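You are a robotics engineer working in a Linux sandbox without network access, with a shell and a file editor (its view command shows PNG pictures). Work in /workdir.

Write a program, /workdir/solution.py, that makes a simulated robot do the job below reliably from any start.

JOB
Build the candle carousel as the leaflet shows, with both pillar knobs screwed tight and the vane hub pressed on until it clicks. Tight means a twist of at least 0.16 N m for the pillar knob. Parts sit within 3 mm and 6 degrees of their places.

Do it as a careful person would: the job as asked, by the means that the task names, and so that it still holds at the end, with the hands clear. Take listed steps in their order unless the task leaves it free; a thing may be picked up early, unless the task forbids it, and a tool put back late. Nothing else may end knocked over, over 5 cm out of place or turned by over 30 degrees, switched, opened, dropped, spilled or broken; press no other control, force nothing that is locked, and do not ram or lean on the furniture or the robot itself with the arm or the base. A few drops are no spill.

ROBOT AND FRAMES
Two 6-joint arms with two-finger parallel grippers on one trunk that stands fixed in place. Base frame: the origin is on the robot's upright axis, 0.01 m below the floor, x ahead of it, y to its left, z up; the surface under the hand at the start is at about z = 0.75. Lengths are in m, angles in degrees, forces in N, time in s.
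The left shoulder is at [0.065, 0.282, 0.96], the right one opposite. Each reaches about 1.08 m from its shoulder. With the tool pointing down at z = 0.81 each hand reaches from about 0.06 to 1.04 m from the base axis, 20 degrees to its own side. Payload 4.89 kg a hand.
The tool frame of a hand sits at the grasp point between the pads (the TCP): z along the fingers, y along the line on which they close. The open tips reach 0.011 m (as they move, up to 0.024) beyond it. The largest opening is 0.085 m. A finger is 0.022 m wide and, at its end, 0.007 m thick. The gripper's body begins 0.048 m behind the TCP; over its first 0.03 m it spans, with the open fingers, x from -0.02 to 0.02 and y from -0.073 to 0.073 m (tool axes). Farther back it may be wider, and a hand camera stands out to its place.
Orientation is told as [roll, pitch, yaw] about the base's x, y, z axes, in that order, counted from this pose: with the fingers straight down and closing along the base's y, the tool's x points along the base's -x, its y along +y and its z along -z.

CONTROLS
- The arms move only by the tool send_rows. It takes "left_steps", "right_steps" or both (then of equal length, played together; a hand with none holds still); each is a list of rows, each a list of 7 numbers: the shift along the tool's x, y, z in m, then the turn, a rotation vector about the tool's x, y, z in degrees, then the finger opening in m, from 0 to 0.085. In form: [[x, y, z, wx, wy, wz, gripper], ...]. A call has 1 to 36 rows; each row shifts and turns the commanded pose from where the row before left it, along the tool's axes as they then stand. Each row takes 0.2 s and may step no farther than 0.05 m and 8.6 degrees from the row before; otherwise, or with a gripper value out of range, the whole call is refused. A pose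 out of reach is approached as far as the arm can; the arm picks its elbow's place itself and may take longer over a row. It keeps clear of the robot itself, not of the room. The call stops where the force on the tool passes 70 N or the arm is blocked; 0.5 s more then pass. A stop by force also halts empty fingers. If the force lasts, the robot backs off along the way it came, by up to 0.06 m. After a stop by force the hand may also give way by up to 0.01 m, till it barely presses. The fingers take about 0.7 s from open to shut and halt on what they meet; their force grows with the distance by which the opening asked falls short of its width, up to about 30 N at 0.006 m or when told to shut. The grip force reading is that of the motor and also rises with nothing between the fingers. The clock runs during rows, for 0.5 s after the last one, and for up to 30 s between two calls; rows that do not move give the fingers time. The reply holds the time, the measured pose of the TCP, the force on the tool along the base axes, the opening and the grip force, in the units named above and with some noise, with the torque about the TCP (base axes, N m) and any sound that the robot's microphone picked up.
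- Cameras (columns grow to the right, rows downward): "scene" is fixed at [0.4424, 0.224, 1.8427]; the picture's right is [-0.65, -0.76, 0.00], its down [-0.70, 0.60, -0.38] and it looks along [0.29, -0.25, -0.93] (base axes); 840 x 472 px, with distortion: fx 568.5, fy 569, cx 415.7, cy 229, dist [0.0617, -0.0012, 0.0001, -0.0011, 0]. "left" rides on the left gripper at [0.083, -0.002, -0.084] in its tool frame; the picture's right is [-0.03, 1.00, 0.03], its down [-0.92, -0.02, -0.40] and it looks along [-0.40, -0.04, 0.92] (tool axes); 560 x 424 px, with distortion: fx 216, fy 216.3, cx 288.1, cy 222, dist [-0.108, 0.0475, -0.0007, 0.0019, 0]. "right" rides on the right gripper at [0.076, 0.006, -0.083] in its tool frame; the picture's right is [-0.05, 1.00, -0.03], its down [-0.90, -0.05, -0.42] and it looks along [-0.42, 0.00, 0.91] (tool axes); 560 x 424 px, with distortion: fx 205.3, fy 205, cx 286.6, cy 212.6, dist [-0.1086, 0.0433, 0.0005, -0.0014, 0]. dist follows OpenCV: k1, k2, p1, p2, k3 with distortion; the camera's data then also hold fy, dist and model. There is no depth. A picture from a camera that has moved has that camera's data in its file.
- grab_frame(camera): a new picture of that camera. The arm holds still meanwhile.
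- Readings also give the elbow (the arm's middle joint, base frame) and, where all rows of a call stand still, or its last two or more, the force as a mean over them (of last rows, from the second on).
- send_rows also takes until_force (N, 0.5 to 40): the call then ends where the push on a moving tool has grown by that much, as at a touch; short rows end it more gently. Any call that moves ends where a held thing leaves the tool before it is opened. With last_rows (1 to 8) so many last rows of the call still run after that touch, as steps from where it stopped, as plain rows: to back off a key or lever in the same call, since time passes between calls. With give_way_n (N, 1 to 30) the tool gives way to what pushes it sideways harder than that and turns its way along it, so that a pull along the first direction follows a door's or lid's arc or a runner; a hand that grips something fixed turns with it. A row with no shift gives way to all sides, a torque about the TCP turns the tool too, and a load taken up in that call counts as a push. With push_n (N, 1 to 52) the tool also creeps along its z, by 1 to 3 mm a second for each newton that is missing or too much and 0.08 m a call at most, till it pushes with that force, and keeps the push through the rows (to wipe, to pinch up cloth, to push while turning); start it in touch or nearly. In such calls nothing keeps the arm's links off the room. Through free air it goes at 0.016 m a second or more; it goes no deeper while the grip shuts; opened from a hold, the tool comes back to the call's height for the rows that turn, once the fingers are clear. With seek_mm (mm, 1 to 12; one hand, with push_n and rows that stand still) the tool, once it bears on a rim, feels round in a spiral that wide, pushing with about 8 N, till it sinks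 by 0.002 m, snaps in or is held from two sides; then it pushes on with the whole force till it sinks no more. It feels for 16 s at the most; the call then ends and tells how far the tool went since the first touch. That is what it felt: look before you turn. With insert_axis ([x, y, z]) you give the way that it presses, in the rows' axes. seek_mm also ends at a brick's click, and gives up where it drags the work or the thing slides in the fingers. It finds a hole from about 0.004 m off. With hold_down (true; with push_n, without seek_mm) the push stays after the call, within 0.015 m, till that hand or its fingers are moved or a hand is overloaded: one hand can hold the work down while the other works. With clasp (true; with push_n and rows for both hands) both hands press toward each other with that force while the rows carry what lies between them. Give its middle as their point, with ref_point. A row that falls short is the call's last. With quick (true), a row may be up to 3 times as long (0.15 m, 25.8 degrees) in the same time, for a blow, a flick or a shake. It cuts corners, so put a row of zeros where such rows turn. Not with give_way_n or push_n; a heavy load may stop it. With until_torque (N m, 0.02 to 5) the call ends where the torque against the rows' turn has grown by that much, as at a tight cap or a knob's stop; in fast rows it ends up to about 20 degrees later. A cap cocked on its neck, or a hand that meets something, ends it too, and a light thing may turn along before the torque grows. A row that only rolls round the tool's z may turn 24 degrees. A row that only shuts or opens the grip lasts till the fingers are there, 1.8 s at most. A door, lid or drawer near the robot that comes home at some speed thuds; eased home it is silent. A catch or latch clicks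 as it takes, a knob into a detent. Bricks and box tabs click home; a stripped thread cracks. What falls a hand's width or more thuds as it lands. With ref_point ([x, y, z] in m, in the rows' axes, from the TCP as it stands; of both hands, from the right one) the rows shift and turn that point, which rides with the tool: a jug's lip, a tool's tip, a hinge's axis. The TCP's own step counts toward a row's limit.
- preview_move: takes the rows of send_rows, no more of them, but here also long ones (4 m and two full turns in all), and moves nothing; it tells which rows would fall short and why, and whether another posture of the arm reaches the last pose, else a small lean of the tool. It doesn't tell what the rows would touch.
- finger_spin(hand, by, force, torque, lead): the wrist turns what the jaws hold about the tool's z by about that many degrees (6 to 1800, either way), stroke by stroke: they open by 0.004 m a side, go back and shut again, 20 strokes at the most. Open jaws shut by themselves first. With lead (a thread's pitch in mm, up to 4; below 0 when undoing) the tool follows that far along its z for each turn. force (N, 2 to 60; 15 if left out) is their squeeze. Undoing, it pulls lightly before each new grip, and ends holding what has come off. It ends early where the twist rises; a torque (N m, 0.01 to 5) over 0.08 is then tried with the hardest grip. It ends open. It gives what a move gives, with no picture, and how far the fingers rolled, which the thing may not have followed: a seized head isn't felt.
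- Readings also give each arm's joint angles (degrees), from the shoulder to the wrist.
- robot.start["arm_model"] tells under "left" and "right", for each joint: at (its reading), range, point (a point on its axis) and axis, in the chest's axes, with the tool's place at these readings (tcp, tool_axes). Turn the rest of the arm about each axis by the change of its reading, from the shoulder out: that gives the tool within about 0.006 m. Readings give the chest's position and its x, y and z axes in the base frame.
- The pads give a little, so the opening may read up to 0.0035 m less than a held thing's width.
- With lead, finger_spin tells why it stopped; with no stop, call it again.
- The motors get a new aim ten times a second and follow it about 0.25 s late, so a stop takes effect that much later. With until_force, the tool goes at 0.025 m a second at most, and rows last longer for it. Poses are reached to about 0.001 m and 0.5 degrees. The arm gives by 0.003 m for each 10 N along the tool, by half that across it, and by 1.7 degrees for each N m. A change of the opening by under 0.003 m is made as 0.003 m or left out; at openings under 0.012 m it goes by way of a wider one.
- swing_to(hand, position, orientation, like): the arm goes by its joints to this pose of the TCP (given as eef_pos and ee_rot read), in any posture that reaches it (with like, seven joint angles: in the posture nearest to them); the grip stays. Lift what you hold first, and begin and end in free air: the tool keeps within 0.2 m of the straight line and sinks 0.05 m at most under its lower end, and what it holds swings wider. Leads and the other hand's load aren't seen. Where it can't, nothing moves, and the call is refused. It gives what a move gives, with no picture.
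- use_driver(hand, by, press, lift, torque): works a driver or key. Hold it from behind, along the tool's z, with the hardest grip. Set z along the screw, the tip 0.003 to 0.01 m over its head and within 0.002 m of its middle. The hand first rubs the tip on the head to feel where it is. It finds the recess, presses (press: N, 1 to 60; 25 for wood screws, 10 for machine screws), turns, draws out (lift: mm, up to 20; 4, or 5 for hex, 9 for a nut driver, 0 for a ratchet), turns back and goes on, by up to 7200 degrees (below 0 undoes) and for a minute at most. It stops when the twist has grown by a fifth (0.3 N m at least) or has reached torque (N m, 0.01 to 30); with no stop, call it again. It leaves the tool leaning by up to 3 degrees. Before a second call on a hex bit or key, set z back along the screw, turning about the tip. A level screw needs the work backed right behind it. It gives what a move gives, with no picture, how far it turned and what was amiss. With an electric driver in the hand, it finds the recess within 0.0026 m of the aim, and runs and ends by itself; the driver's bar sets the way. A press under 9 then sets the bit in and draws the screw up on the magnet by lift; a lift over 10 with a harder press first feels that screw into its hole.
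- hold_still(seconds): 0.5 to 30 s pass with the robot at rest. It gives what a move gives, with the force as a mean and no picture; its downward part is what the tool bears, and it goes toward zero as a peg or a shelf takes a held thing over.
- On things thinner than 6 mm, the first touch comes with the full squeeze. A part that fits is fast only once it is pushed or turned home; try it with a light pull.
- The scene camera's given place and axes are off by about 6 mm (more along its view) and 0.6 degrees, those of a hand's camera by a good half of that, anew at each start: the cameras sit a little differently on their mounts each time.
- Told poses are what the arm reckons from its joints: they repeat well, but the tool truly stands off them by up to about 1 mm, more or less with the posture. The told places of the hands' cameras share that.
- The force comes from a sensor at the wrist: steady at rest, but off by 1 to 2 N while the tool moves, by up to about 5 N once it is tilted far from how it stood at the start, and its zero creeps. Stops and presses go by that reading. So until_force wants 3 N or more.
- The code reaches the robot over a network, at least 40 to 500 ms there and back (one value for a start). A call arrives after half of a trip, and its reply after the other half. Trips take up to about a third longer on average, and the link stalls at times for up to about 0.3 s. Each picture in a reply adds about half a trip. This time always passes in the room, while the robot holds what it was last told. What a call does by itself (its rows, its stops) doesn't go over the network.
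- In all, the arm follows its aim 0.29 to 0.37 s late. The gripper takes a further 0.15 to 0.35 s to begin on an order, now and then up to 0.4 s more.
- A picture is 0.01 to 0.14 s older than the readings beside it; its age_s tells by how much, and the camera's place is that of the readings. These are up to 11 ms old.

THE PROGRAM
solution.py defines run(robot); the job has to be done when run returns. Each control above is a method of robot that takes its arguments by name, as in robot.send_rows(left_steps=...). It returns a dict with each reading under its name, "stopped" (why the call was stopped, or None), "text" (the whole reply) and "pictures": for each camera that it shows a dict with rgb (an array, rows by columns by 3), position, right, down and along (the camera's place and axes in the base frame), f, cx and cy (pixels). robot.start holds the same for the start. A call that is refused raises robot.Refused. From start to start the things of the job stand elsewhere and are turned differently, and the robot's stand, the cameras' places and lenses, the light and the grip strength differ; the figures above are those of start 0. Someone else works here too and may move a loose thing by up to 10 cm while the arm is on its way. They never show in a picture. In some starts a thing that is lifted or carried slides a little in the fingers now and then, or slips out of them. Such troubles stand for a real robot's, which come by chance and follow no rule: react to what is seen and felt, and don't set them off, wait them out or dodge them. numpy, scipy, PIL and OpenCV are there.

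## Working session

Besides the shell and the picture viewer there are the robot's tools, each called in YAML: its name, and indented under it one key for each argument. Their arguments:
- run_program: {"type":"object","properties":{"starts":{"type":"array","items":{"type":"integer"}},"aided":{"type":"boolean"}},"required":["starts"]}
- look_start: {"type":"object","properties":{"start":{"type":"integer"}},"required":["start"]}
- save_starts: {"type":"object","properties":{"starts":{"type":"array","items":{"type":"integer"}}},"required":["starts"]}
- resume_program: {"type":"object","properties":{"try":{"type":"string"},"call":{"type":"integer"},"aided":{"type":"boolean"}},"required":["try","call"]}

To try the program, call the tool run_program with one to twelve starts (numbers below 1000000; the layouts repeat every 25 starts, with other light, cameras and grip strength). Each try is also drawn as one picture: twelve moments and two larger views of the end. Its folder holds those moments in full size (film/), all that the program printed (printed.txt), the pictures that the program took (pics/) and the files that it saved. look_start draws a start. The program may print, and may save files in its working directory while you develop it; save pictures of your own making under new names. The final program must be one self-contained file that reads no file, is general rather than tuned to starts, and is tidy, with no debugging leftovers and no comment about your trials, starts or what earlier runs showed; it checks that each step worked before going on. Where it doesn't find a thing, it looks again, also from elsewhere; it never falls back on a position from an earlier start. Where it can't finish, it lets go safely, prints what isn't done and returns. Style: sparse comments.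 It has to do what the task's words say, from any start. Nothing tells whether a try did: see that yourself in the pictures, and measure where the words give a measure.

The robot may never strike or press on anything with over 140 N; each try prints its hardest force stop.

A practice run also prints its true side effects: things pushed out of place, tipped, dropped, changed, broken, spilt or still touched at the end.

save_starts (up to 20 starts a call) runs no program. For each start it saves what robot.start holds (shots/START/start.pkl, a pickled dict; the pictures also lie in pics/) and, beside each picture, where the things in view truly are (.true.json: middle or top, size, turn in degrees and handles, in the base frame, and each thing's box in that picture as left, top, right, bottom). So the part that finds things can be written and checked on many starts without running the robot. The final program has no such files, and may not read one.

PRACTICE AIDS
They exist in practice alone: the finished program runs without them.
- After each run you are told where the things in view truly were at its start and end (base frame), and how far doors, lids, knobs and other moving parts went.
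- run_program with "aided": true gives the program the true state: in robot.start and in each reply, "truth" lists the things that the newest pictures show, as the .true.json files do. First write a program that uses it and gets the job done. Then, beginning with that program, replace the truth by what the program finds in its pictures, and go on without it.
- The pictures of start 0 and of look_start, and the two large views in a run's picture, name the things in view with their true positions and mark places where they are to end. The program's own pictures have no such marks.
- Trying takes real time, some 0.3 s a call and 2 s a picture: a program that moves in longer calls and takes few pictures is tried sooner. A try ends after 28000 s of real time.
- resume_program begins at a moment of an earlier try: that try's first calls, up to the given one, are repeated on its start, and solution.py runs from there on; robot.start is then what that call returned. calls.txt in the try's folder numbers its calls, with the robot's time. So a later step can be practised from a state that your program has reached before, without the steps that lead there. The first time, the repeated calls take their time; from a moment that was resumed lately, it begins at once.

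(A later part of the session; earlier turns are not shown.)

```bash
cd /workdir && cat src/09*
```

```text
# ---------------------------------------------------------------- building

Seats = collections.namedtuple("Seats", "bearer poses entry")
SEATS = {
    "tealight": Seats("base", [frame(cup * MM) for cup in CUPS], 6.5 * MM),
    "turntable": Seats("base", [frame(Z * 22 * MM)], 18 * MM),
    "tree": Seats("turntable", [frame(peg * MM) for peg in PEGS], 10.5 * MM),
    "snowman": Seats("turntable", [frame(peg * MM) for peg in PEGS], 10.5 * MM),
    "pillar": Seats("base", [frame((rod + Z * 22) * MM) for rod in RODS], 134 * MM),
    "crossbar": Seats("base", [frame(Z * 134 * MM)], 46 * MM),
    "knob": Seats("base", [frame((rod + Z * 151.8) * MM) for rod in RODS], 4.5 * MM),
    "hub": Seats("base", [frame(Z * 166 * MM)], 14 * MM),
    "vane": Seats("hub", [frame(polar(20, a, 14.7) * MM, Z * a) for a in np.arange(6) * 60 * DEG], 11.5 * MM),
}
GUIDES = {"crossbar": ["turntable"], "knob": ["crossbar"], "hub": ["crossbar", "turntable"],
          "tree": ["turntable"], "snowman": ["turntable"], "vane": ["hub"]}
PLUGS = "tealight", "turntable", "vane"
SLACK = {"tealight": 3.3 * MM, "knob": 2.0 * MM, "hub": 4.5 * MM}
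PLAY = {"base": freedom(3, 0, 0, 2), "turntable": freedom(0, 0, 2.5, 8), "crossbar": freedom(0.3, 0, 0, 0.2),
        "hub": freedom(0.7, 0.3, 0.5, 8)}
IN_FINGERS = np.array([3 * MM, 0.4 * MM, 3 * MM, 0.5 * DEG, 5 * DEG, 0.5 * DEG])
Rotor = collections.namedtuple("Rotor", "period grip_height grip_width")
ROTORS = {"turntable": Rotor(120, 138 * MM, 5.6 * MM), "hub": Rotor(60, 29.5 * MM, 14 * MM)}
SPINDLE_TIP = Z * 158 * MM
KNOB_TORQUE, KNOB_LEAD, KNOB_TRAVEL = 0.21, 1.25, 7.5 * MM
DROOP = frame(Z * 0.3 * MM, Y * 3 * DEG)


class Builder(Worker):
    """Follows the leaflet."""

    def mounted(self, kind):
        return [t for t in self.scene.all(kind) if isinstance(t.parent, Thing)]

    def to_do(self):
        return [kind for kind in LEAFLET if len(self.mounted(kind)) < KIT[kind]]

    def build(self):
        self.survey()
        tries, inspected = collections.Counter(), False
        while self.to_do() or not inspected:
            step = (self.to_do() or ["inspection"])[0]
            tries[step] += 1
            if tries[step] > 24 + 8 * KIT.get(step, 0):
                raise Unfinished(f"too many tries at the {step}")
            try:
                self.find_lost()
                if not self.to_do():
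                    inspected = self.inspect()
                elif self.base_is_handy(spare=-6 * MM * bool(self.mounted("tealight"))) or self.mounted("turntable"):
                    self.advance(step)
                else:
                    self.shift_base()
            except Trouble as trouble:
                print(f"Trying again: {trouble}.")

    def withdraw(self):
        """Puts down whatever is in hand and takes both arms clear."""
        failures = Trouble, Unfinished, self.robot.Refused
        if arm := self.holder():
            with contextlib.suppress(*failures):
                self.stage(arm.held)
        if arm := self.holder():
            with contextlib.suppress(*failures):
                arm.shift(Z * (self.scene.height - arm.held.place[2]), 4 * MM, until_force=3)
                self.release(arm)
        for arm in self.arms * 2:
            with contextlib.suppress(*failures):
                self.travel(arm, arm.rest)

    def inspect(self):
        hub, views = self.the("hub"), []
        for _ in range(2):
            views.append(self.peer(hub.place, views))
        self.locate(views, [self.the("base"), hub])
        for vane in self.mounted("vane"):
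            self.check(vane, views, [self.the("base"), hub])
        return True

    def base_is_handy(self, pose=None, spare=0.0):
        """Whether the main arm reaches the knobs and the hub with its fingers straight down."""
        pose = self.the("base").pose if pose is None else pose
        places = apply(pose, np.array([RODS[0] + Z * 205, RODS[1] + Z * 205, Z * 250]) * MM)
        outward = unit((pose[:3, 3] - self.main.root) * (1, 1, 0))
        return all(self.main.joints(tool_pose(place + outward * (spare + 0.008), heading(outward))) is not None
                   for place in places)

    def shift_base(self):
        """One step toward a base within reach: clears a part out of its way, or else carries it."""
        if arm := self.holder():
            return self.stage(arm.held)
        base = self.the("base")
        space = self.space(base, *self.mounted("tealight"))
        for place, blockers in self.sites(base):
            goals = [pose for spin in sorted(spins(180, 15), key=lambda spin: -spin[0, 0])
                     if self.base_is_handy(pose := shifted(base.pose @ spin, place - base.place), 0.012)]
            move = goals and space.move(self.arms, base, base.pose, base.sunk, goals[:1], base.sunk, True)
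            if move and blockers:
                self.reserved = np.vstack([apply(frame(p), base.shape.cloud) for p in np.linspace(base.place, place, 4)])
                return self.stage(blockers[0])
            if move:
                self.pick(move)
                return self.set_down(move.arm, move.goal)
        raise Unfinished("the base can't be brought within reach")

    def sites(self, base):
        """Places for the base, the best first, each with the parts that lie in the way to it."""
        floor = Floor(self.table, np.zeros((0, 3)))
        spots = floor.spots[floor.room(ring(0.085, 0)) > 0]
        reach = {arm: norm(spots - arm.root[:2], axis=1) for arm in self.arms}
        ways = spots - base.place[:2]
        costs = 10 * norm(ways, axis=1) + 99 * (reach[self.main] > 0.86) + (reach[self.other(self.main)] > 0.86)
        blocked = {}
        for thing in self.scene.things:
            if thing is not base:
                points = apply(thing.pose, thing.shape.cloud)[:, :2] - base.place[:2]
                points = points[thin(points, 8 * MM)]
                shares = np.clip(ways @ points.T / ((ways * ways).sum(1)[:, None] + 1e-9), 0, 1)
                distance = norm(points - shares[..., None] * ways[:, None], axis=2).min(1)
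                blocked[thing] = distance < min(0.115, norm(points, axis=1).min() - MM)
                small = thing.kind in SEATS and thing.kind not in TALL
                costs += blocked[thing] * (0.7 if small else 99)
                costs += 0.4 * (thing.kind in SEATS) * ramp(cdist(ways, points).min(1), 0.15, 0.115)
        for k in np.argsort(costs)[:(costs < 99).sum()]:
            yield np.array([*spots[k], self.scene.height]), [t for t in blocked if blocked[t][k]]

    def free_seats(self, kind):
        bearer = self.the(SEATS[kind].bearer)
        taken = [t.local[:3, 3] for t in self.scene.things if t.parent is bearer]
        return [bearer.pose @ seat for seat in SEATS[kind].poses
                if all(norm(seat[:3, 3] - place) > 10 * MM for place in taken)]

    def mounting(self, thing, start, limit=math.inf):
        seats, rise = self.free_seats(thing.kind), SEATS[thing.kind].entry + HOVER
        return self.space(thing).move(self.arms, thing, start, thing.sunk, seats, rise, True, limit)

    def advance(self, kind):
        """One step toward the next part of this kind: picks one up, or sets the one in hand in place."""
        if arm := self.holder():
            wanted = arm.held.kind == kind
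            if wanted and arm.grasp.final and arm.misses < 2:
                if put := self.delivery(arm, self.free_seats(kind), SEATS[kind].entry + HOVER):
                    return self.mount(arm, put[1])
            return self.stage(arm.held, onward=wanted)
        loose = [t for t in self.scene.all(kind) if not t.parent]
        loose.sort(key=lambda t: self.space(t).covers(t) + norm(t.place - self.the("base").place))
        best = None
        for thing in loose:
            best = self.turning(thing, thing.pose, best[0] - 1 if best else math.inf) or best
            if best and best[0] < 4.5:
                break
        if best and best[1]:
            return self.turn_rotor(self.the(SEATS[kind].bearer), best[1])
        if best:
            return self.pick(best[2])
        return self.stage(next((t for t in loose if self.space(t).grip(self.arms, t)), loose[0]), onward=True)

    def delivery(self, arm, goals, rise):
        """(cost, goal) for the thing in hand. If it has slid, it may have to be let go a little above."""
        space, thing = self.space(arm.held), arm.held
        for short in (0, 2.5 * MM, 6 * MM)[:2 + (rise == HOVER)]:
            poses = [shifted(goal, Z * short) for goal in goals]
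            if put := space.easiest(arm, thing.kind, arm.grasp, inverse(thing.local), poses, rise - short):
                return put[0], shifted(put[1], -Z * short)
        return None

    def turning(self, thing, start, limit=math.inf):
        """(cost, angle, move): the best way to mount a thing, after turning the rotor by that angle."""
        bearer, best = self.the(SEATS[thing.kind].bearer), None
        before = bearer.local
        for angle in sorted(range(-180, 180, 20), key=abs) if bearer.kind in ROTORS else [0]:
            bearer.local = before @ frame(turn=Z * angle * DEG)
            effort = bool(angle) + abs(angle) / 600
            if move := self.mounting(thing, start, limit - effort):
                limit = move.cost + effort
                best = limit, angle * DEG, move
        bearer.local = before
        return best

    def stage(self, thing, onward=False, depth=0):
        """Picks a thing up, or lays it down, on its way to a better spot on the table."""
        arm, space, options = self.holder(), self.space(thing), []
        if thing.kind in TOPS:
            return self.set_down(arm, frame((*thing.place[:2], self.scene.height), Z * heading(thing.pose[:3, 0])))
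        if not arm and not space.grip(self.arms, thing):
            return self.make_room(thing, depth)
        for spot in self.spots(thing, space):
            limit = min([40] + [cost for cost, _ in options])
            if arm:
                move = self.delivery(arm, [spot], HOVER)
            else:
                above = [shifted(spot, Z * 5 * MM)]
                move = space.move(self.arms, thing, thing.pose, thing.sunk, above, HOVER, False, limit)
            if move:
                then = onward and self.turning(thing, spot, min(20, limit - move[0]))
                options.append((move[0] + (then[0] if then else 20 * onward), move))
        if not options:
            raise Unfinished(f"there is no way to lay the {thing.kind} down")
        move = cheapest(options)[1]
        return self.set_down(arm, move[1]) if arm else self.pick(move)

    def make_room(self, thing, depth):
        blockers, move = self.blockers(thing)
        parts = [t for t in blockers if t.kind != "rack"]
        if parts and depth < 2:
            balls = move.arm.body(thing.pose @ move.hold)
            self.reserved = np.vstack([ring(ball[3] * share, 0, ball[:3]) for ball in balls[20:] for share in (0.5, 1)])
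            return self.stage(parts[0], depth=depth + 1)
        if not any(self.shift_rack(rack, thing, set(blockers) - {rack}) for rack in blockers if rack not in parts):
            raise Unfinished(f"there is no room to grip the {thing.kind}")
        return None

    def turn_rotor(self, rotor, angle):
        before, (_, height, width) = rotor.local, ROTORS[rotor.kind]
        place = apply(rotor.pose, Z * (height + tip_reach(width)))
        arm = self.main
        pose = tool_pose(place, heading(place - arm.root) - angle / 2)
        arm.grip = width + 0.024
        self.travel(arm, shifted(pose, Z * 0.03), [turned(pose, Z * angle * k / 4, place) for k in range(5)])
        self.locate([self.look(arm)], [self.the("base"), rotor])
        place = apply(rotor.pose, Z * (height + tip_reach(width)))
        arm.move(shifted(pose, place - pose[:3, 3]), until_force=6)
        arm.set_grip(0)
        arm.move(turned(arm.aim, Z * angle, place))
        rotor.local = before @ frame(turn=Z * angle)
        arm.set_grip(width + 0.024)
        arm.shift(Z * 0.03)
        self.locate([self.look(arm)], [self.the("base"), rotor])

    def watch(self, arm, point, then):
        """Sets the other hand's camera where it sees the held thing meet its seat from the side."""
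        watcher, thing, space = self.other(arm), arm.held, self.space()
        balls = np.vstack([arm.body(pose) for pose in [arm.aim, *then]])
        low = shifted(arm.pose, -Z * 0.012)
        solids = [(t.shape, low @ t.local if t is thing else t.pose) for t in self.scene.things]
        solids.append((arm.hand(arm.opening).shape, low))
        chosen = np.argsort(norm(thing.shape.skin[:200], axis=1))[:90]
        skin = apply(low @ thing.local, thing.shape.skin[chosen] + 2 * MM * thing.shape.normals[chosen])
        seat = ring(6 * MM, (3 if thing.kind in PLUGS else -4) * MM, point)
        candidates = [(watcher.aim, point - apply(watcher.aim, watcher.lens[:3, 3]))]
        ahead = unit(candidates[0][1]) @ (watcher.aim @ watcher.lens)[:3, :3]
        candidates = candidates * int(ahead[2] > 0.85 and -0.4 < ahead[1] < -0.05)
        candidates += outlooks(watcher, point, (8, 18, 28, 40, 55), (0.17, 0.21, 0.26, 0.33))
        options = sorted((6 * norm(sight) - 2 * min(0.8, abs(unit(sight) @ low[:3, 1])) + watcher.effort(pose), k)
                         for k, (pose, sight) in enumerate(candidates))
        watcher.grip, rated = WIDE, []
        for cost, k in options:
            pose, sight = candidates[k]
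            if len(rated) > 3 and cost > min(rated)[0]:
                break
            if apart(watcher, [pose], balls, 0.03) and space.room(watcher, pose) > TRANSIT + 4 * MM:
                seen = [in_sight(point - sight, points, solids, balls[:ARM_BALLS]).mean() for points in (skin, seat)]
                rated.append((cost + ramp(seen[0], 0.3, 0) + 1.5 * ramp(seen[1], 0.6, 0), k))
        for _, k in sorted(rated)[:6]:
            pose = candidates[k][0]
            legs = [[]] if pose is watcher.aim else space.route(watcher, pose, 0, arm.body(arm.aim))
            if legs:
                for leg in legs:
                    self.go(watcher, leg)
                return [arm, watcher]
        return [arm]

    def riders(self, rotor):
        return [t for t in self.scene.things if t.parent is rotor and rotor.kind in ROTORS]

    def play(self, part):
        return freedom(0, 0, 0.1, 8) if part.kind == "turntable" and self.mounted("crossbar") else PLAY[part.kind]

    def measure(self, views, guides, thing=None):
        """Fits the guiding parts and the thing over them together, so that the cameras' errors cancel."""
        parts = [(t, t.local, np.eye(4), self.play(t)) for t in guides]
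        if thing and thing.parent in self.arms:
            thing.parent.settle()
            pad = frame(thing.parent.grasp.pad)
            parts.append((thing, pad, inverse(pad) @ thing.local, IN_FINGERS))
        elif thing:
            parts.append((thing, thing.local, np.eye(4), freedom(1, 1, 3, 3)))
        tolds, sigmas = [view.told for view in views], np.array([part[3] for part in parts])

        def update(x):
            changes = np.zeros(sigmas.shape)
            changes[sigmas > 0] = x[3 * len(views):]
            for view, told, shift in zip(views, tolds, x[:3 * len(views)].reshape(-1, 3)):
                view.told = shifted(told, shift)
            for (part, before, after, _), change in zip(parts, changes):
                part.local = before @ frame(change[:3], change[3:]) @ after

        shown = dict.fromkeys(t for part in parts for t in [part[0], *self.riders(part[0])])
        focus = thing and apply(thing.pose, np.array([Z * 0] + RODS * (thing.kind == "crossbar")) * MM)
        solve(list(itertools.product(shown, views)), update, [0.7 * MM] * 3 * len(views) + [*sigmas[sigmas > 0]],
              self.scene.things, COARSE, focus)
        return [agreement(part[0], views, self.scene.things) for part in parts]

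    def locate(self, views, guides, thing=None):
        """Measures the guiding parts and a held thing, searching farther for whichever doesn't fit."""
        things, parts = self.scene.things, guides + [thing] * bool(thing)
        befores = [part.local for part in parts]
        scores = self.measure(views, guides, thing)
        for part, before, score in zip(parts, befores, scores):
            if score > 0.55:
                continue
            if part is thing:
                pad = frame(thing.parent.grasp.pad)
                starts = [pad @ frame((x * MM, 0, z * MM), Y * turn * DEG) @ inverse(pad) @ before
                          for x, z, turn in itertools.product((-6, 0, 6), (0, 8), (-24, -10, 0, 10, 24))]
                axes, play = thing.parent.pose @ pad, IN_FINGERS
            else:
                period = ROTORS[part.kind].period if part.kind in ROTORS else 20
                starts = [before @ spin for spin in spins(period, period / 8)] * (part.kind != "crossbar")
                axes, play = part.pose, self.play(part)
            trials = [(-score - 0.06, part.local)]
            for part.local in starts:
                trials.append((-refine(part, views, play, things, axes, reaches=(8, 6, 4, 2)), part.local))
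            part.local = cheapest(trials)[1]
        for rotor in [part for part in guides if self.riders(part)]:
            trials, fitted = [], rotor.local
            for angle in range(0, 360, ROTORS[rotor.kind].period):
                rotor.local = fitted @ frame(turn=Z * angle * DEG)
                fit = sum(rating(rider, views, things) for rider in self.riders(rotor))
                trials.append((0.25 * bool(angle) - fit, rotor.local))
            rotor.local = cheapest(trials)[1]
        if min(scores) <= 0.55 and self.measure(views, guides, thing)[0] < 0.3 and not guides[0].alarms:
            guides[0].lost = True
            raise Trouble("the base has been moved")

    def mount(self, arm, goal):
        thing, kind = arm.held, arm.held.kind
        bearer, entry = self.the(SEATS[kind].bearer), SEATS[kind].entry
        guides = [self.the(name) for name in ["base", *GUIDES.get(kind, [])]]
        seat, pose = inverse(bearer.pose) @ goal, goal @ inverse(thing.local)
        hover, then = shifted(pose, Z * (entry + HOVER)), [pose, backed(pose)]
        aside = pose[:3, 1] * math.copysign(0.035, pose[:3, 1] @ (arm.root - pose[:3, 3]))
        then += {"crossbar": [shifted(hover, aside)], "knob": [pose @ spin for spin in spins(360, 30)]}.get(kind, [])
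        self.shunned.append(pose)
        arm.misses, arm.clicks = arm.misses + 1, 0
        self.travel(arm, hover, then)
        cameras = self.watch(arm, goal[:3, 3] + Z * entry, then)

        def target():
            return bearer.pose @ seat

        def spindle():
            return shifted(target(), (apply(guides[1].pose, SPINDLE_TIP) - target()[:3, 3]) * (1, 1, 0))

        try:
            self.locate([self.look(camera) for camera in cameras], guides, thing)
            if kind == "crossbar":
                self.engage(cameras, guides, spindle, entry, 30 * MM, aside)
                turntable, entry = guides.pop(), 22.5 * MM
                turntable.local = frame(turntable.local[:3, 3], Z * heading(turntable.local[:3, 0]))
            self.engage(cameras, guides, target, entry)
        except Trouble:
            if arm.held:
                arm.shift(Z * max(0, hover[2, 3] - arm.aim[2, 3]), 0.006)
            raise
        if kind == "hub":
            self.press_home(arm)
        if kind == "knob":
            self.tighten(arm)
        self.release(arm)
        thing.attach(bearer)
        thing.local = seat @ {"vane": DROOP, "knob": frame(-Z * KNOB_TRAVEL)}.get(kind, np.eye(4))
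        views = [self.look(camera) for camera in cameras]
        if kind in ("knob", "hub"):
            self.locate(views, guides + [thing] * (kind == "hub"))
        else:
            self.check(thing, views, guides)
        self.start_afresh()
        for view in views:
            self.audit(view)

    def check(self, thing, views, guides):
        """Sees whether a mounted thing sits in its place. If not, it counts as loose again."""
        seat = thing.local
        for thorough in (False, True):
            if thorough:
                thing.local = seat
                self.locate(views, guides)
            score = self.measure(views, guides, thing)[-1]
            off = inverse(seat) @ thing.local
            if score > (0.3 if thorough else 0.5) and norm(off[:3, 3]) < 3 * MM and lean(off) < 6 * DEG:
                thing.local = seat @ frame(turn=turn_of(off) * (thing.kind in PLAY))
                return
        thing.attach(None)
        thing.sunk, thing.lost = SEATS[thing.kind].entry + 12 * MM, score < 0.5
        raise Trouble(f"the {thing.kind} does not sit right")

    def engage(self, cameras, guides, target, entry, end=0.0, aside=0):
        """Lines the held thing up over its seat and lowers it by touch until it is `end` above it."""
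        arm = cameras[0]
        thing = arm.held
        slack = SLACK.get(thing.kind, 2.3 * MM)

        def over(height, offset):
            pose = shifted(target(), Z * height + offset) @ inverse(thing.local)
            if arm.joints(pose) is None or gap(pose, arm.aim)[1] > 10 * DEG:
                arm.misses -= 0.6
                raise Trouble(f"the {thing.kind} or its seat has turned")
            arm.move(pose, 4 * MM, until_force=6)
            arm.trim(thing.local[:3, 3], target()[:3, 3] + offset)

        def left():
            return thing.place[2] - target()[2, 3] - end

        for attempt in range(4):
            over(entry + 5 * MM, aside)
            self.locate([self.look(camera) for camera in cameras], guides, thing)
            over(entry + 3 * MM, polar(1.2 * MM * (attempt > 1), attempt * math.pi + arm.misses * 1.6))
            arm.shift(-Z * min(left() + 2.5 * MM * (not end), 0.024), 1.5 * MM, until_force=4.5)
            stalls = int(left() > entry - end - 1.5 * MM)
            while left() > (slack if stalls else 1.2 * MM) and stalls < 3:
                before = left()
                if stalls != 1:
                    far = left() > 0.02
                    arm.shift(-Z * (left() - 0.01 if far else left() + 2.5 * MM), (4 if far else 1.5) * MM,
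                              until_force=7, give_way_n=2)
                elif SEATS[thing.kind].bearer == "base" and not end and (attempt or left() < entry - 4 * MM):
                    arm.seek()
                elif left() > entry - end - 1.5 * MM:
                    break
                stalls = stalls + 1 if before - left() < 1.5 * MM else 0
            if left() < slack:
                return
            arm.shift(Z * (entry - end + 5 * MM - left()), 0.006)
        raise Trouble(f"the {thing.kind} does not go in")

    def press_home(self, arm):
        light = arm.force[2]
        for _ in range(18):
            if not arm.clicks and arm.force[2] - light < 52:
                arm.shift(-Z * 2 * MM)
        arm.move(seated := arm.pose)
        if not arm.clicks:
            if arm.shift(Z * 0.03, 2 * MM, until_force=5):
                raise Trouble("the hub did not click")
            arm.move(seated, 2 * MM)

    def tighten(self, arm):
        knob, top = arm.let_go(), arm.pose[2, 3]
        for _ in range(6):
            arm.spin(by=1800, force=15, torque=KNOB_TORQUE, lead=KNOB_LEAD)
            if arm.stopped:
                break
        if "torque asked" not in (arm.stopped or ""):
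            raise Unfinished("a knob does not come tight")
        arm.held = knob


def run(robot):
    builder = Builder(robot)
    try:
        builder.build()
        print("The carousel is built.")
    except (Trouble, Unfinished, robot.Refused) as reason:
        print(f"Stopped, as {reason}. Not done: {', '.join(builder.to_do()) or 'the last look at the vanes'}.")
    builder.withdraw()
```

```bash
cd /workdir && cat src/02* src/03*
```

```text
# ------------------------------------------------------------------ shapes
# Shapes are written in millimetres.

def ring(radius, z, at=(0, 0, 0), sides=24):
    return np.array([polar(radius, 2 * math.pi * k / sides, z) for k in range(sides)]) + at


def lathe(*profile, at=(0, 0, 0), sides=24):
    return np.vstack([ring(r, z, at, sides) for r, z in profile])


def block(xs, ys, zs):
    return np.array(list(itertools.product(xs, ys, zs)), float)


def square(half, at, angle=0.0):
    return apply(frame(at, Z * (angle + 45 * DEG)), ring(half * math.sqrt(2), 0, sides=4))


def thin(points, spacing):
    return np.unique(np.floor(points / spacing), axis=0, return_index=True)[1]


class Shape:
    """Convex pieces, each with a colour; the outlines of holes in their tops; and low walls on them."""

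    def __init__(self, pieces, holes=(), walls=(), spacing=1.5 * MM):
        self.pieces, self.painted, edges, skin = [], [], [], []
        random = np.random.default_rng(0)
        for colour, corners in pieces:
            hull = ConvexHull(corners * MM)
            points, normals = hull.points, hull.equations[:, :3]
            middle = (points.min(0) + points.max(0)) / 2
            planes = np.unique(hull.equations.round(6), axis=0)
            self.pieces.append((planes, middle, norm(points - middle, axis=1).max()))
            self.painted.append((colour, points))
            for i, k in itertools.product(range(len(normals)), range(3)):
                j = hull.neighbors[i, k]
                if i < j and normals[i] @ normals[j] < 0.9999:
                    a, b = points[np.delete(hull.simplices[i], k)]
                    sharp = normals[i] @ normals[j] < 0.5
                    edges += [[*p, *unit(b - a), *normals[i], *normals[j], sharp]
                              for p in spread(a, b, spacing)]
            triangles = points[hull.simplices]
            areas = norm(np.cross(triangles[:, 1] - triangles[:, 0], triangles[:, 2] - triangles[:, 0]), axis=1)
            chosen = random.choice(len(areas), round(hull.area / spacing ** 2), p=areas / areas.sum())
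            dots = (triangles[chosen] * random.dirichlet((1, 1, 1), len(chosen))[..., None]).sum(1)
            skin.append(np.column_stack([dots, normals[chosen], np.full(len(chosen), colour)]))
        for outline in holes:
            for a, b in zip(outline * MM, np.roll(outline, 1, 0) * MM):
                edges += [[*p, *unit(b - a), *Z, *Z, 1] for p in spread(a, b, spacing * 0.7)]
        for outline, height in walls:
            for a, b in zip(outline * MM, np.roll(outline, -1, 0) * MM):
                face = np.cross(unit(b - a), Z)
                edges += [[*p + Z * z, *unit(b - a), *shown, *shown, 1]
                          for p in spread(a, b, spacing) for z, shown in ((0, face), (height * MM, -face))]
        edges = np.array(edges)
        seams = cKDTree(edges[:, :3]).query(edges[:, :3], 2)[0][:, 1] < 1e-7
        edges = edges[~seams]
        self.points, self.tangents = edges[:, 0:3], edges[:, 3:6]
        self.faces, self.sharp = (edges[:, 6:9], edges[:, 9:12]), edges[:, 12] > 0
        self.middle = (self.points.min(0) + self.points.max(0)) / 2
        self.radius = norm(self.points - self.middle, axis=1).max()
        skin = random.permutation(np.vstack(skin))
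        skin = skin[thin(skin[:, :3], 3 * MM)]
        skin = random.permutation(skin[~self.contains(skin[:, :3] + 0.2 * MM * skin[:, 3:6])])
        self.skin, self.normals, self.colours = skin[:, :3], skin[:, 3:6], skin[:, 6].astype(int)
        cloud = np.vstack([self.points[self.sharp], self.skin])
        self.cloud = cloud[thin(cloud, min(8 * MM, 3 * MM + self.radius / 40))]

    def contains(self, points, margin=0.0):
        inside = np.zeros(len(points), bool)
        for planes, middle, radius in self.pieces:
            near = np.flatnonzero(norm(points - middle, axis=1) < radius + margin)
            inside[near] |= (points[near] @ planes[:, :3].T + planes[:, 3] < margin).all(1)
        return inside

    def lit(self, pose):
        """Indices of coloured skin points, mostly of those that face the light above."""
        upward = self.normals @ pose[2, :3] + 0.05 > (np.arange(len(self.skin)) * 0.618034) % 1
        chosen = np.flatnonzero(upward & (self.colours <= BROWN))[:400]
        return chosen[~self.hides(pose[2, :3] * 50, self.skin[chosen] + 2 * MM * self.normals[chosen], 0)]

    def outline(self, eye, spacing):
        """Indices of the edge points that show from the eye."""
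        view = eye - self.points
        a, b = ((face * view).sum(1) > 0 for face in self.faces)
        chosen = np.flatnonzero((a != b) | (a & self.sharp))
        if spacing > 1.5 * MM:
            chosen = chosen[(chosen * 0.618034) % 1 < 1.5 * MM / spacing]
        return chosen[~self.hides(eye, self.points[chosen], -0.15 * MM)]

    def hides(self, eye, points, margin):
        hidden = np.zeros(len(points), bool)
        rays = unit(points - eye)
        for planes, middle, radius in self.pieces:
            to = middle - eye
            near = np.flatnonzero(~hidden & (to @ to - (rays @ to) ** 2 < (radius + 2 * margin) ** 2))
            if len(near):
                start = planes[:, :3] @ eye + planes[:, 3] - margin
                end = points[near] @ planes[:, :3].T + planes[:, 3] - margin
                cut = start / (start - end + 1e-15)
                enters = np.where(start > 0, np.where(end < 0, cut, 2), 0).max(1)
                leaves = np.where((start <= 0) & (end > 0), cut, 1).min(1)
                hidden[near] = enters < leaves
        return hidden


WOOD, WHITE, RED, GREEN, BROWN, BLACK, BRASS, STEEL = range(8)
CUPS = [polar(75, (45 + 90 * k) * DEG, 22) for k in range(4)]
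RODS = [polar(74, 180 * k * DEG) for k in range(2)]
PEGS = [polar(27, 120 * k * DEG, 29) for k in range(3)]
BLADE = np.vstack([block([x], (-half, half), (-0.4, 0.4))
                   for x, half in ((34, 7.2), (86.6, 21.1), (91.4, 18.8), (97.7, 4.5))])
PILLAR_END = [(11.8, 0), (11.8, 7.3), (8.8, 10.6)], [(8.8, 10.6), (10.9, 14), (9, 18)]
SHAPES = {
    "base": Shape(
        [(WOOD, lathe((105, 17), (105, 19.5), (103.2, 22), sides=72)), (BRASS, lathe((9, 22), (9, 40)))]
        + [(BRASS, lathe((3, 22), (3, 154.5), (2, 156), at=rod, sides=12)) for rod in RODS],
        [ring(4, 40)], [(wall, 5.5) for cup in CUPS for wall in (ring(23.1, 0, cup), ring(19.9, 0, cup)[::-1])]),
    "tealight": Shape([(WHITE, lathe((19, 0), (19, 16), sides=36))]),
    "turntable": Shape(
        [(WHITE, lathe((42, 23), (42, 29), sides=48)), (RED, lathe((6.4, 29), (6.9, 80), (6.6, 104))),
         (STEEL, lathe((2.8, 104), (2.8, 152), (1, 158), sides=12)),
         (BRASS, lathe((1.5, 0), (3, 3), (3, 23), sides=12))]
        + [(BRASS, lathe((2.3, 0), (2.3, 8), (1.5, 10.3), at=peg, sides=12)) for peg in PEGS]),
    "tree": Shape(
        [(BROWN, lathe((10.3, 0), (10.3, 17))), (GREEN, lathe((12.4, 17), (6.9, 30.7))),
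         (GREEN, lathe((10.4, 30.7), (4.7, 44))), (GREEN, lathe((7.4, 44), (0.5, 60)))]),
    "snowman": Shape(
        [(BROWN, lathe((10.3, 0), (10.3, 17))),
         (WHITE, lathe((9.3, 17), (11.3, 20), (12.1, 25), (10.3, 31), (4.8, 37))),
         (WHITE, lathe((5, 37), (8.6, 40.5), (9, 45), (6.8, 49.5), (5, 50.2))),
         (BLACK, lathe((8.9, 50.2), (8.9, 51.7))), (BLACK, lathe((5.4, 51.7), (5.4, 60)))]),
    "pillar": Shape(
        [(BROWN, lathe(*[(r, abs(end - z)) for r, z in profile])) for end in (0, 112) for profile in PILLAR_END]
        + [(BROWN, lathe((9, 18), (9.7, 56), (9, 94)))], [ring(4.4, 112, sides=12)]),
    "crossbar": Shape(
        [(WOOD, block((-88.2, 88.2), (-12.2, 12.2), (0, 12)))],
        [ring(3.3, 12, at, 12) for at in RODS + [(0, 0, 0)]]),
    "knob": Shape([(RED, lathe((8.8, 0), (12.6, 5.5), (12.7, 11), (11.5, 16), (8.6, 19.5), (3.5, 22)))]),
    "hub": Shape(
        [(RED, lathe((29.2, 0), (29.2, 14.7), sides=36)), (BRASS, lathe((7, 14.7), (7, 32.7), (3, 39)))],
        [square(3.95, polar(20, 60 * k * DEG, 14.7), 60 * k * DEG) for k in range(6)]),
    "vane": Shape(
        [(WOOD, block((-5.2, 34), (-5.9, 5.9), (0, 11.8))),
         (WOOD, np.vstack([square(half, Z * z) for half, z in ((3.9, 0), (3.9, -9.3), (2.7, -11.3))])),
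         (WOOD, apply(frame(Z * 6, X * 32 * DEG), BLADE))]),
    "rack": Shape([(WOOD, block((-24, 24), (-100, 100), (0, 20)))],
                  [square(4.1, (-10, y, 20)) for y in (-72, 0, 72)]),
    "stand": Shape([(WOOD, block((-44.4, 44.4), (-99.2, 99.2), (0, 11.5)))]),
    "leaflet": Shape([(WHITE, apply(frame(turn=Y * 30 * DEG), block((0, 1), (-210, 210), (1, 297))))],
                     spacing=4 * MM),
}
STAND_PEGS = block([0], (-78, -50, -29, 29, 50, 78), (20, 27, 34)) * MM
SHAPES["stand"].cloud = np.vstack([SHAPES["stand"].cloud, STAND_PEGS])


def tip_reach(opening):
    return math.sqrt(0.0575 ** 2 - (opening / 2 - 0.0057) ** 2) - 0.0337


def hand_boxes(opening, lens):
    """The hand as boxes (pose, half size) in its tool frame; the fingertips come first."""
    tip, half = tip_reach(opening), opening / 2

    def link(a, b, width, thickness):
        a, b = np.array(a, float), np.array(b, float)
        return frame((a + b) / 2, swing(Z, unit(b - a))), np.array([width, thickness, norm(b - a)]) / 2

    boxes = [link((0, s * (half + 0.0037), tip - 0.0375), (0, s * (half + 0.0037), tip), 0.022, 0.0074)
             for s in (1, -1)]
    for s in (1, -1):
        knuckle = (0, s * 0.062, -0.070 - 0.24 * opening)
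        boxes += [link((0, s * (half + 0.010), tip - 0.048), (0, s * (half + 0.010), tip - 0.006), 0.017, 0.007),
                  link((0, s * (half + 0.018), tip - 0.060), (0, s * (half + 0.018), tip - 0.039), 0.028, 0.036),
                  link((0, s * 0.0132, -0.078), (0, s * (half + 0.0085), tip - 0.039), 0.039, 0.014),
                  link(knuckle, (0, s * (half + 0.028), tip - 0.046), 0.028, 0.014)]
    camera = lens @ frame((0, 0, -0.012))
    return boxes + [link((0, 0, -0.110), (0, 0, -0.049), 0.040, 0.086),
                    link((-0.047, 0, -0.126), (-0.047, 0, -0.082), 0.024, 0.038),
                    link((0.036, 0, -0.126), camera[:3, 3], 0.012, 0.024),
                    (camera, np.array([0.015, 0.018, 0.014]))]


class Hand:
    """The hand at one opening."""

    def __init__(self, opening, lens):
        boxes = hand_boxes(opening, lens)
        self.axes = np.hstack([pose[:3, :3] for pose, _ in boxes])
        self.middles = np.hstack([pose[:3, 3] @ pose[:3, :3] for pose, _ in boxes])
        self.halves = np.hstack([half for _, half in boxes])
        self.corners = np.array([apply(pose, block(*zip(-half, half))) for pose, half in boxes])

    def shape(self):
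        return Shape([(BLACK, corners / MM) for corners in self.corners[:12]], spacing=1.0)

    def gaps(self, points):
        outside = abs(self.axes.T @ points.T - self.middles[:, None]) - self.halves[:, None]
        return outside.reshape(len(self.corners), 3, len(points)).max(1).min(1, initial=0.025)
```

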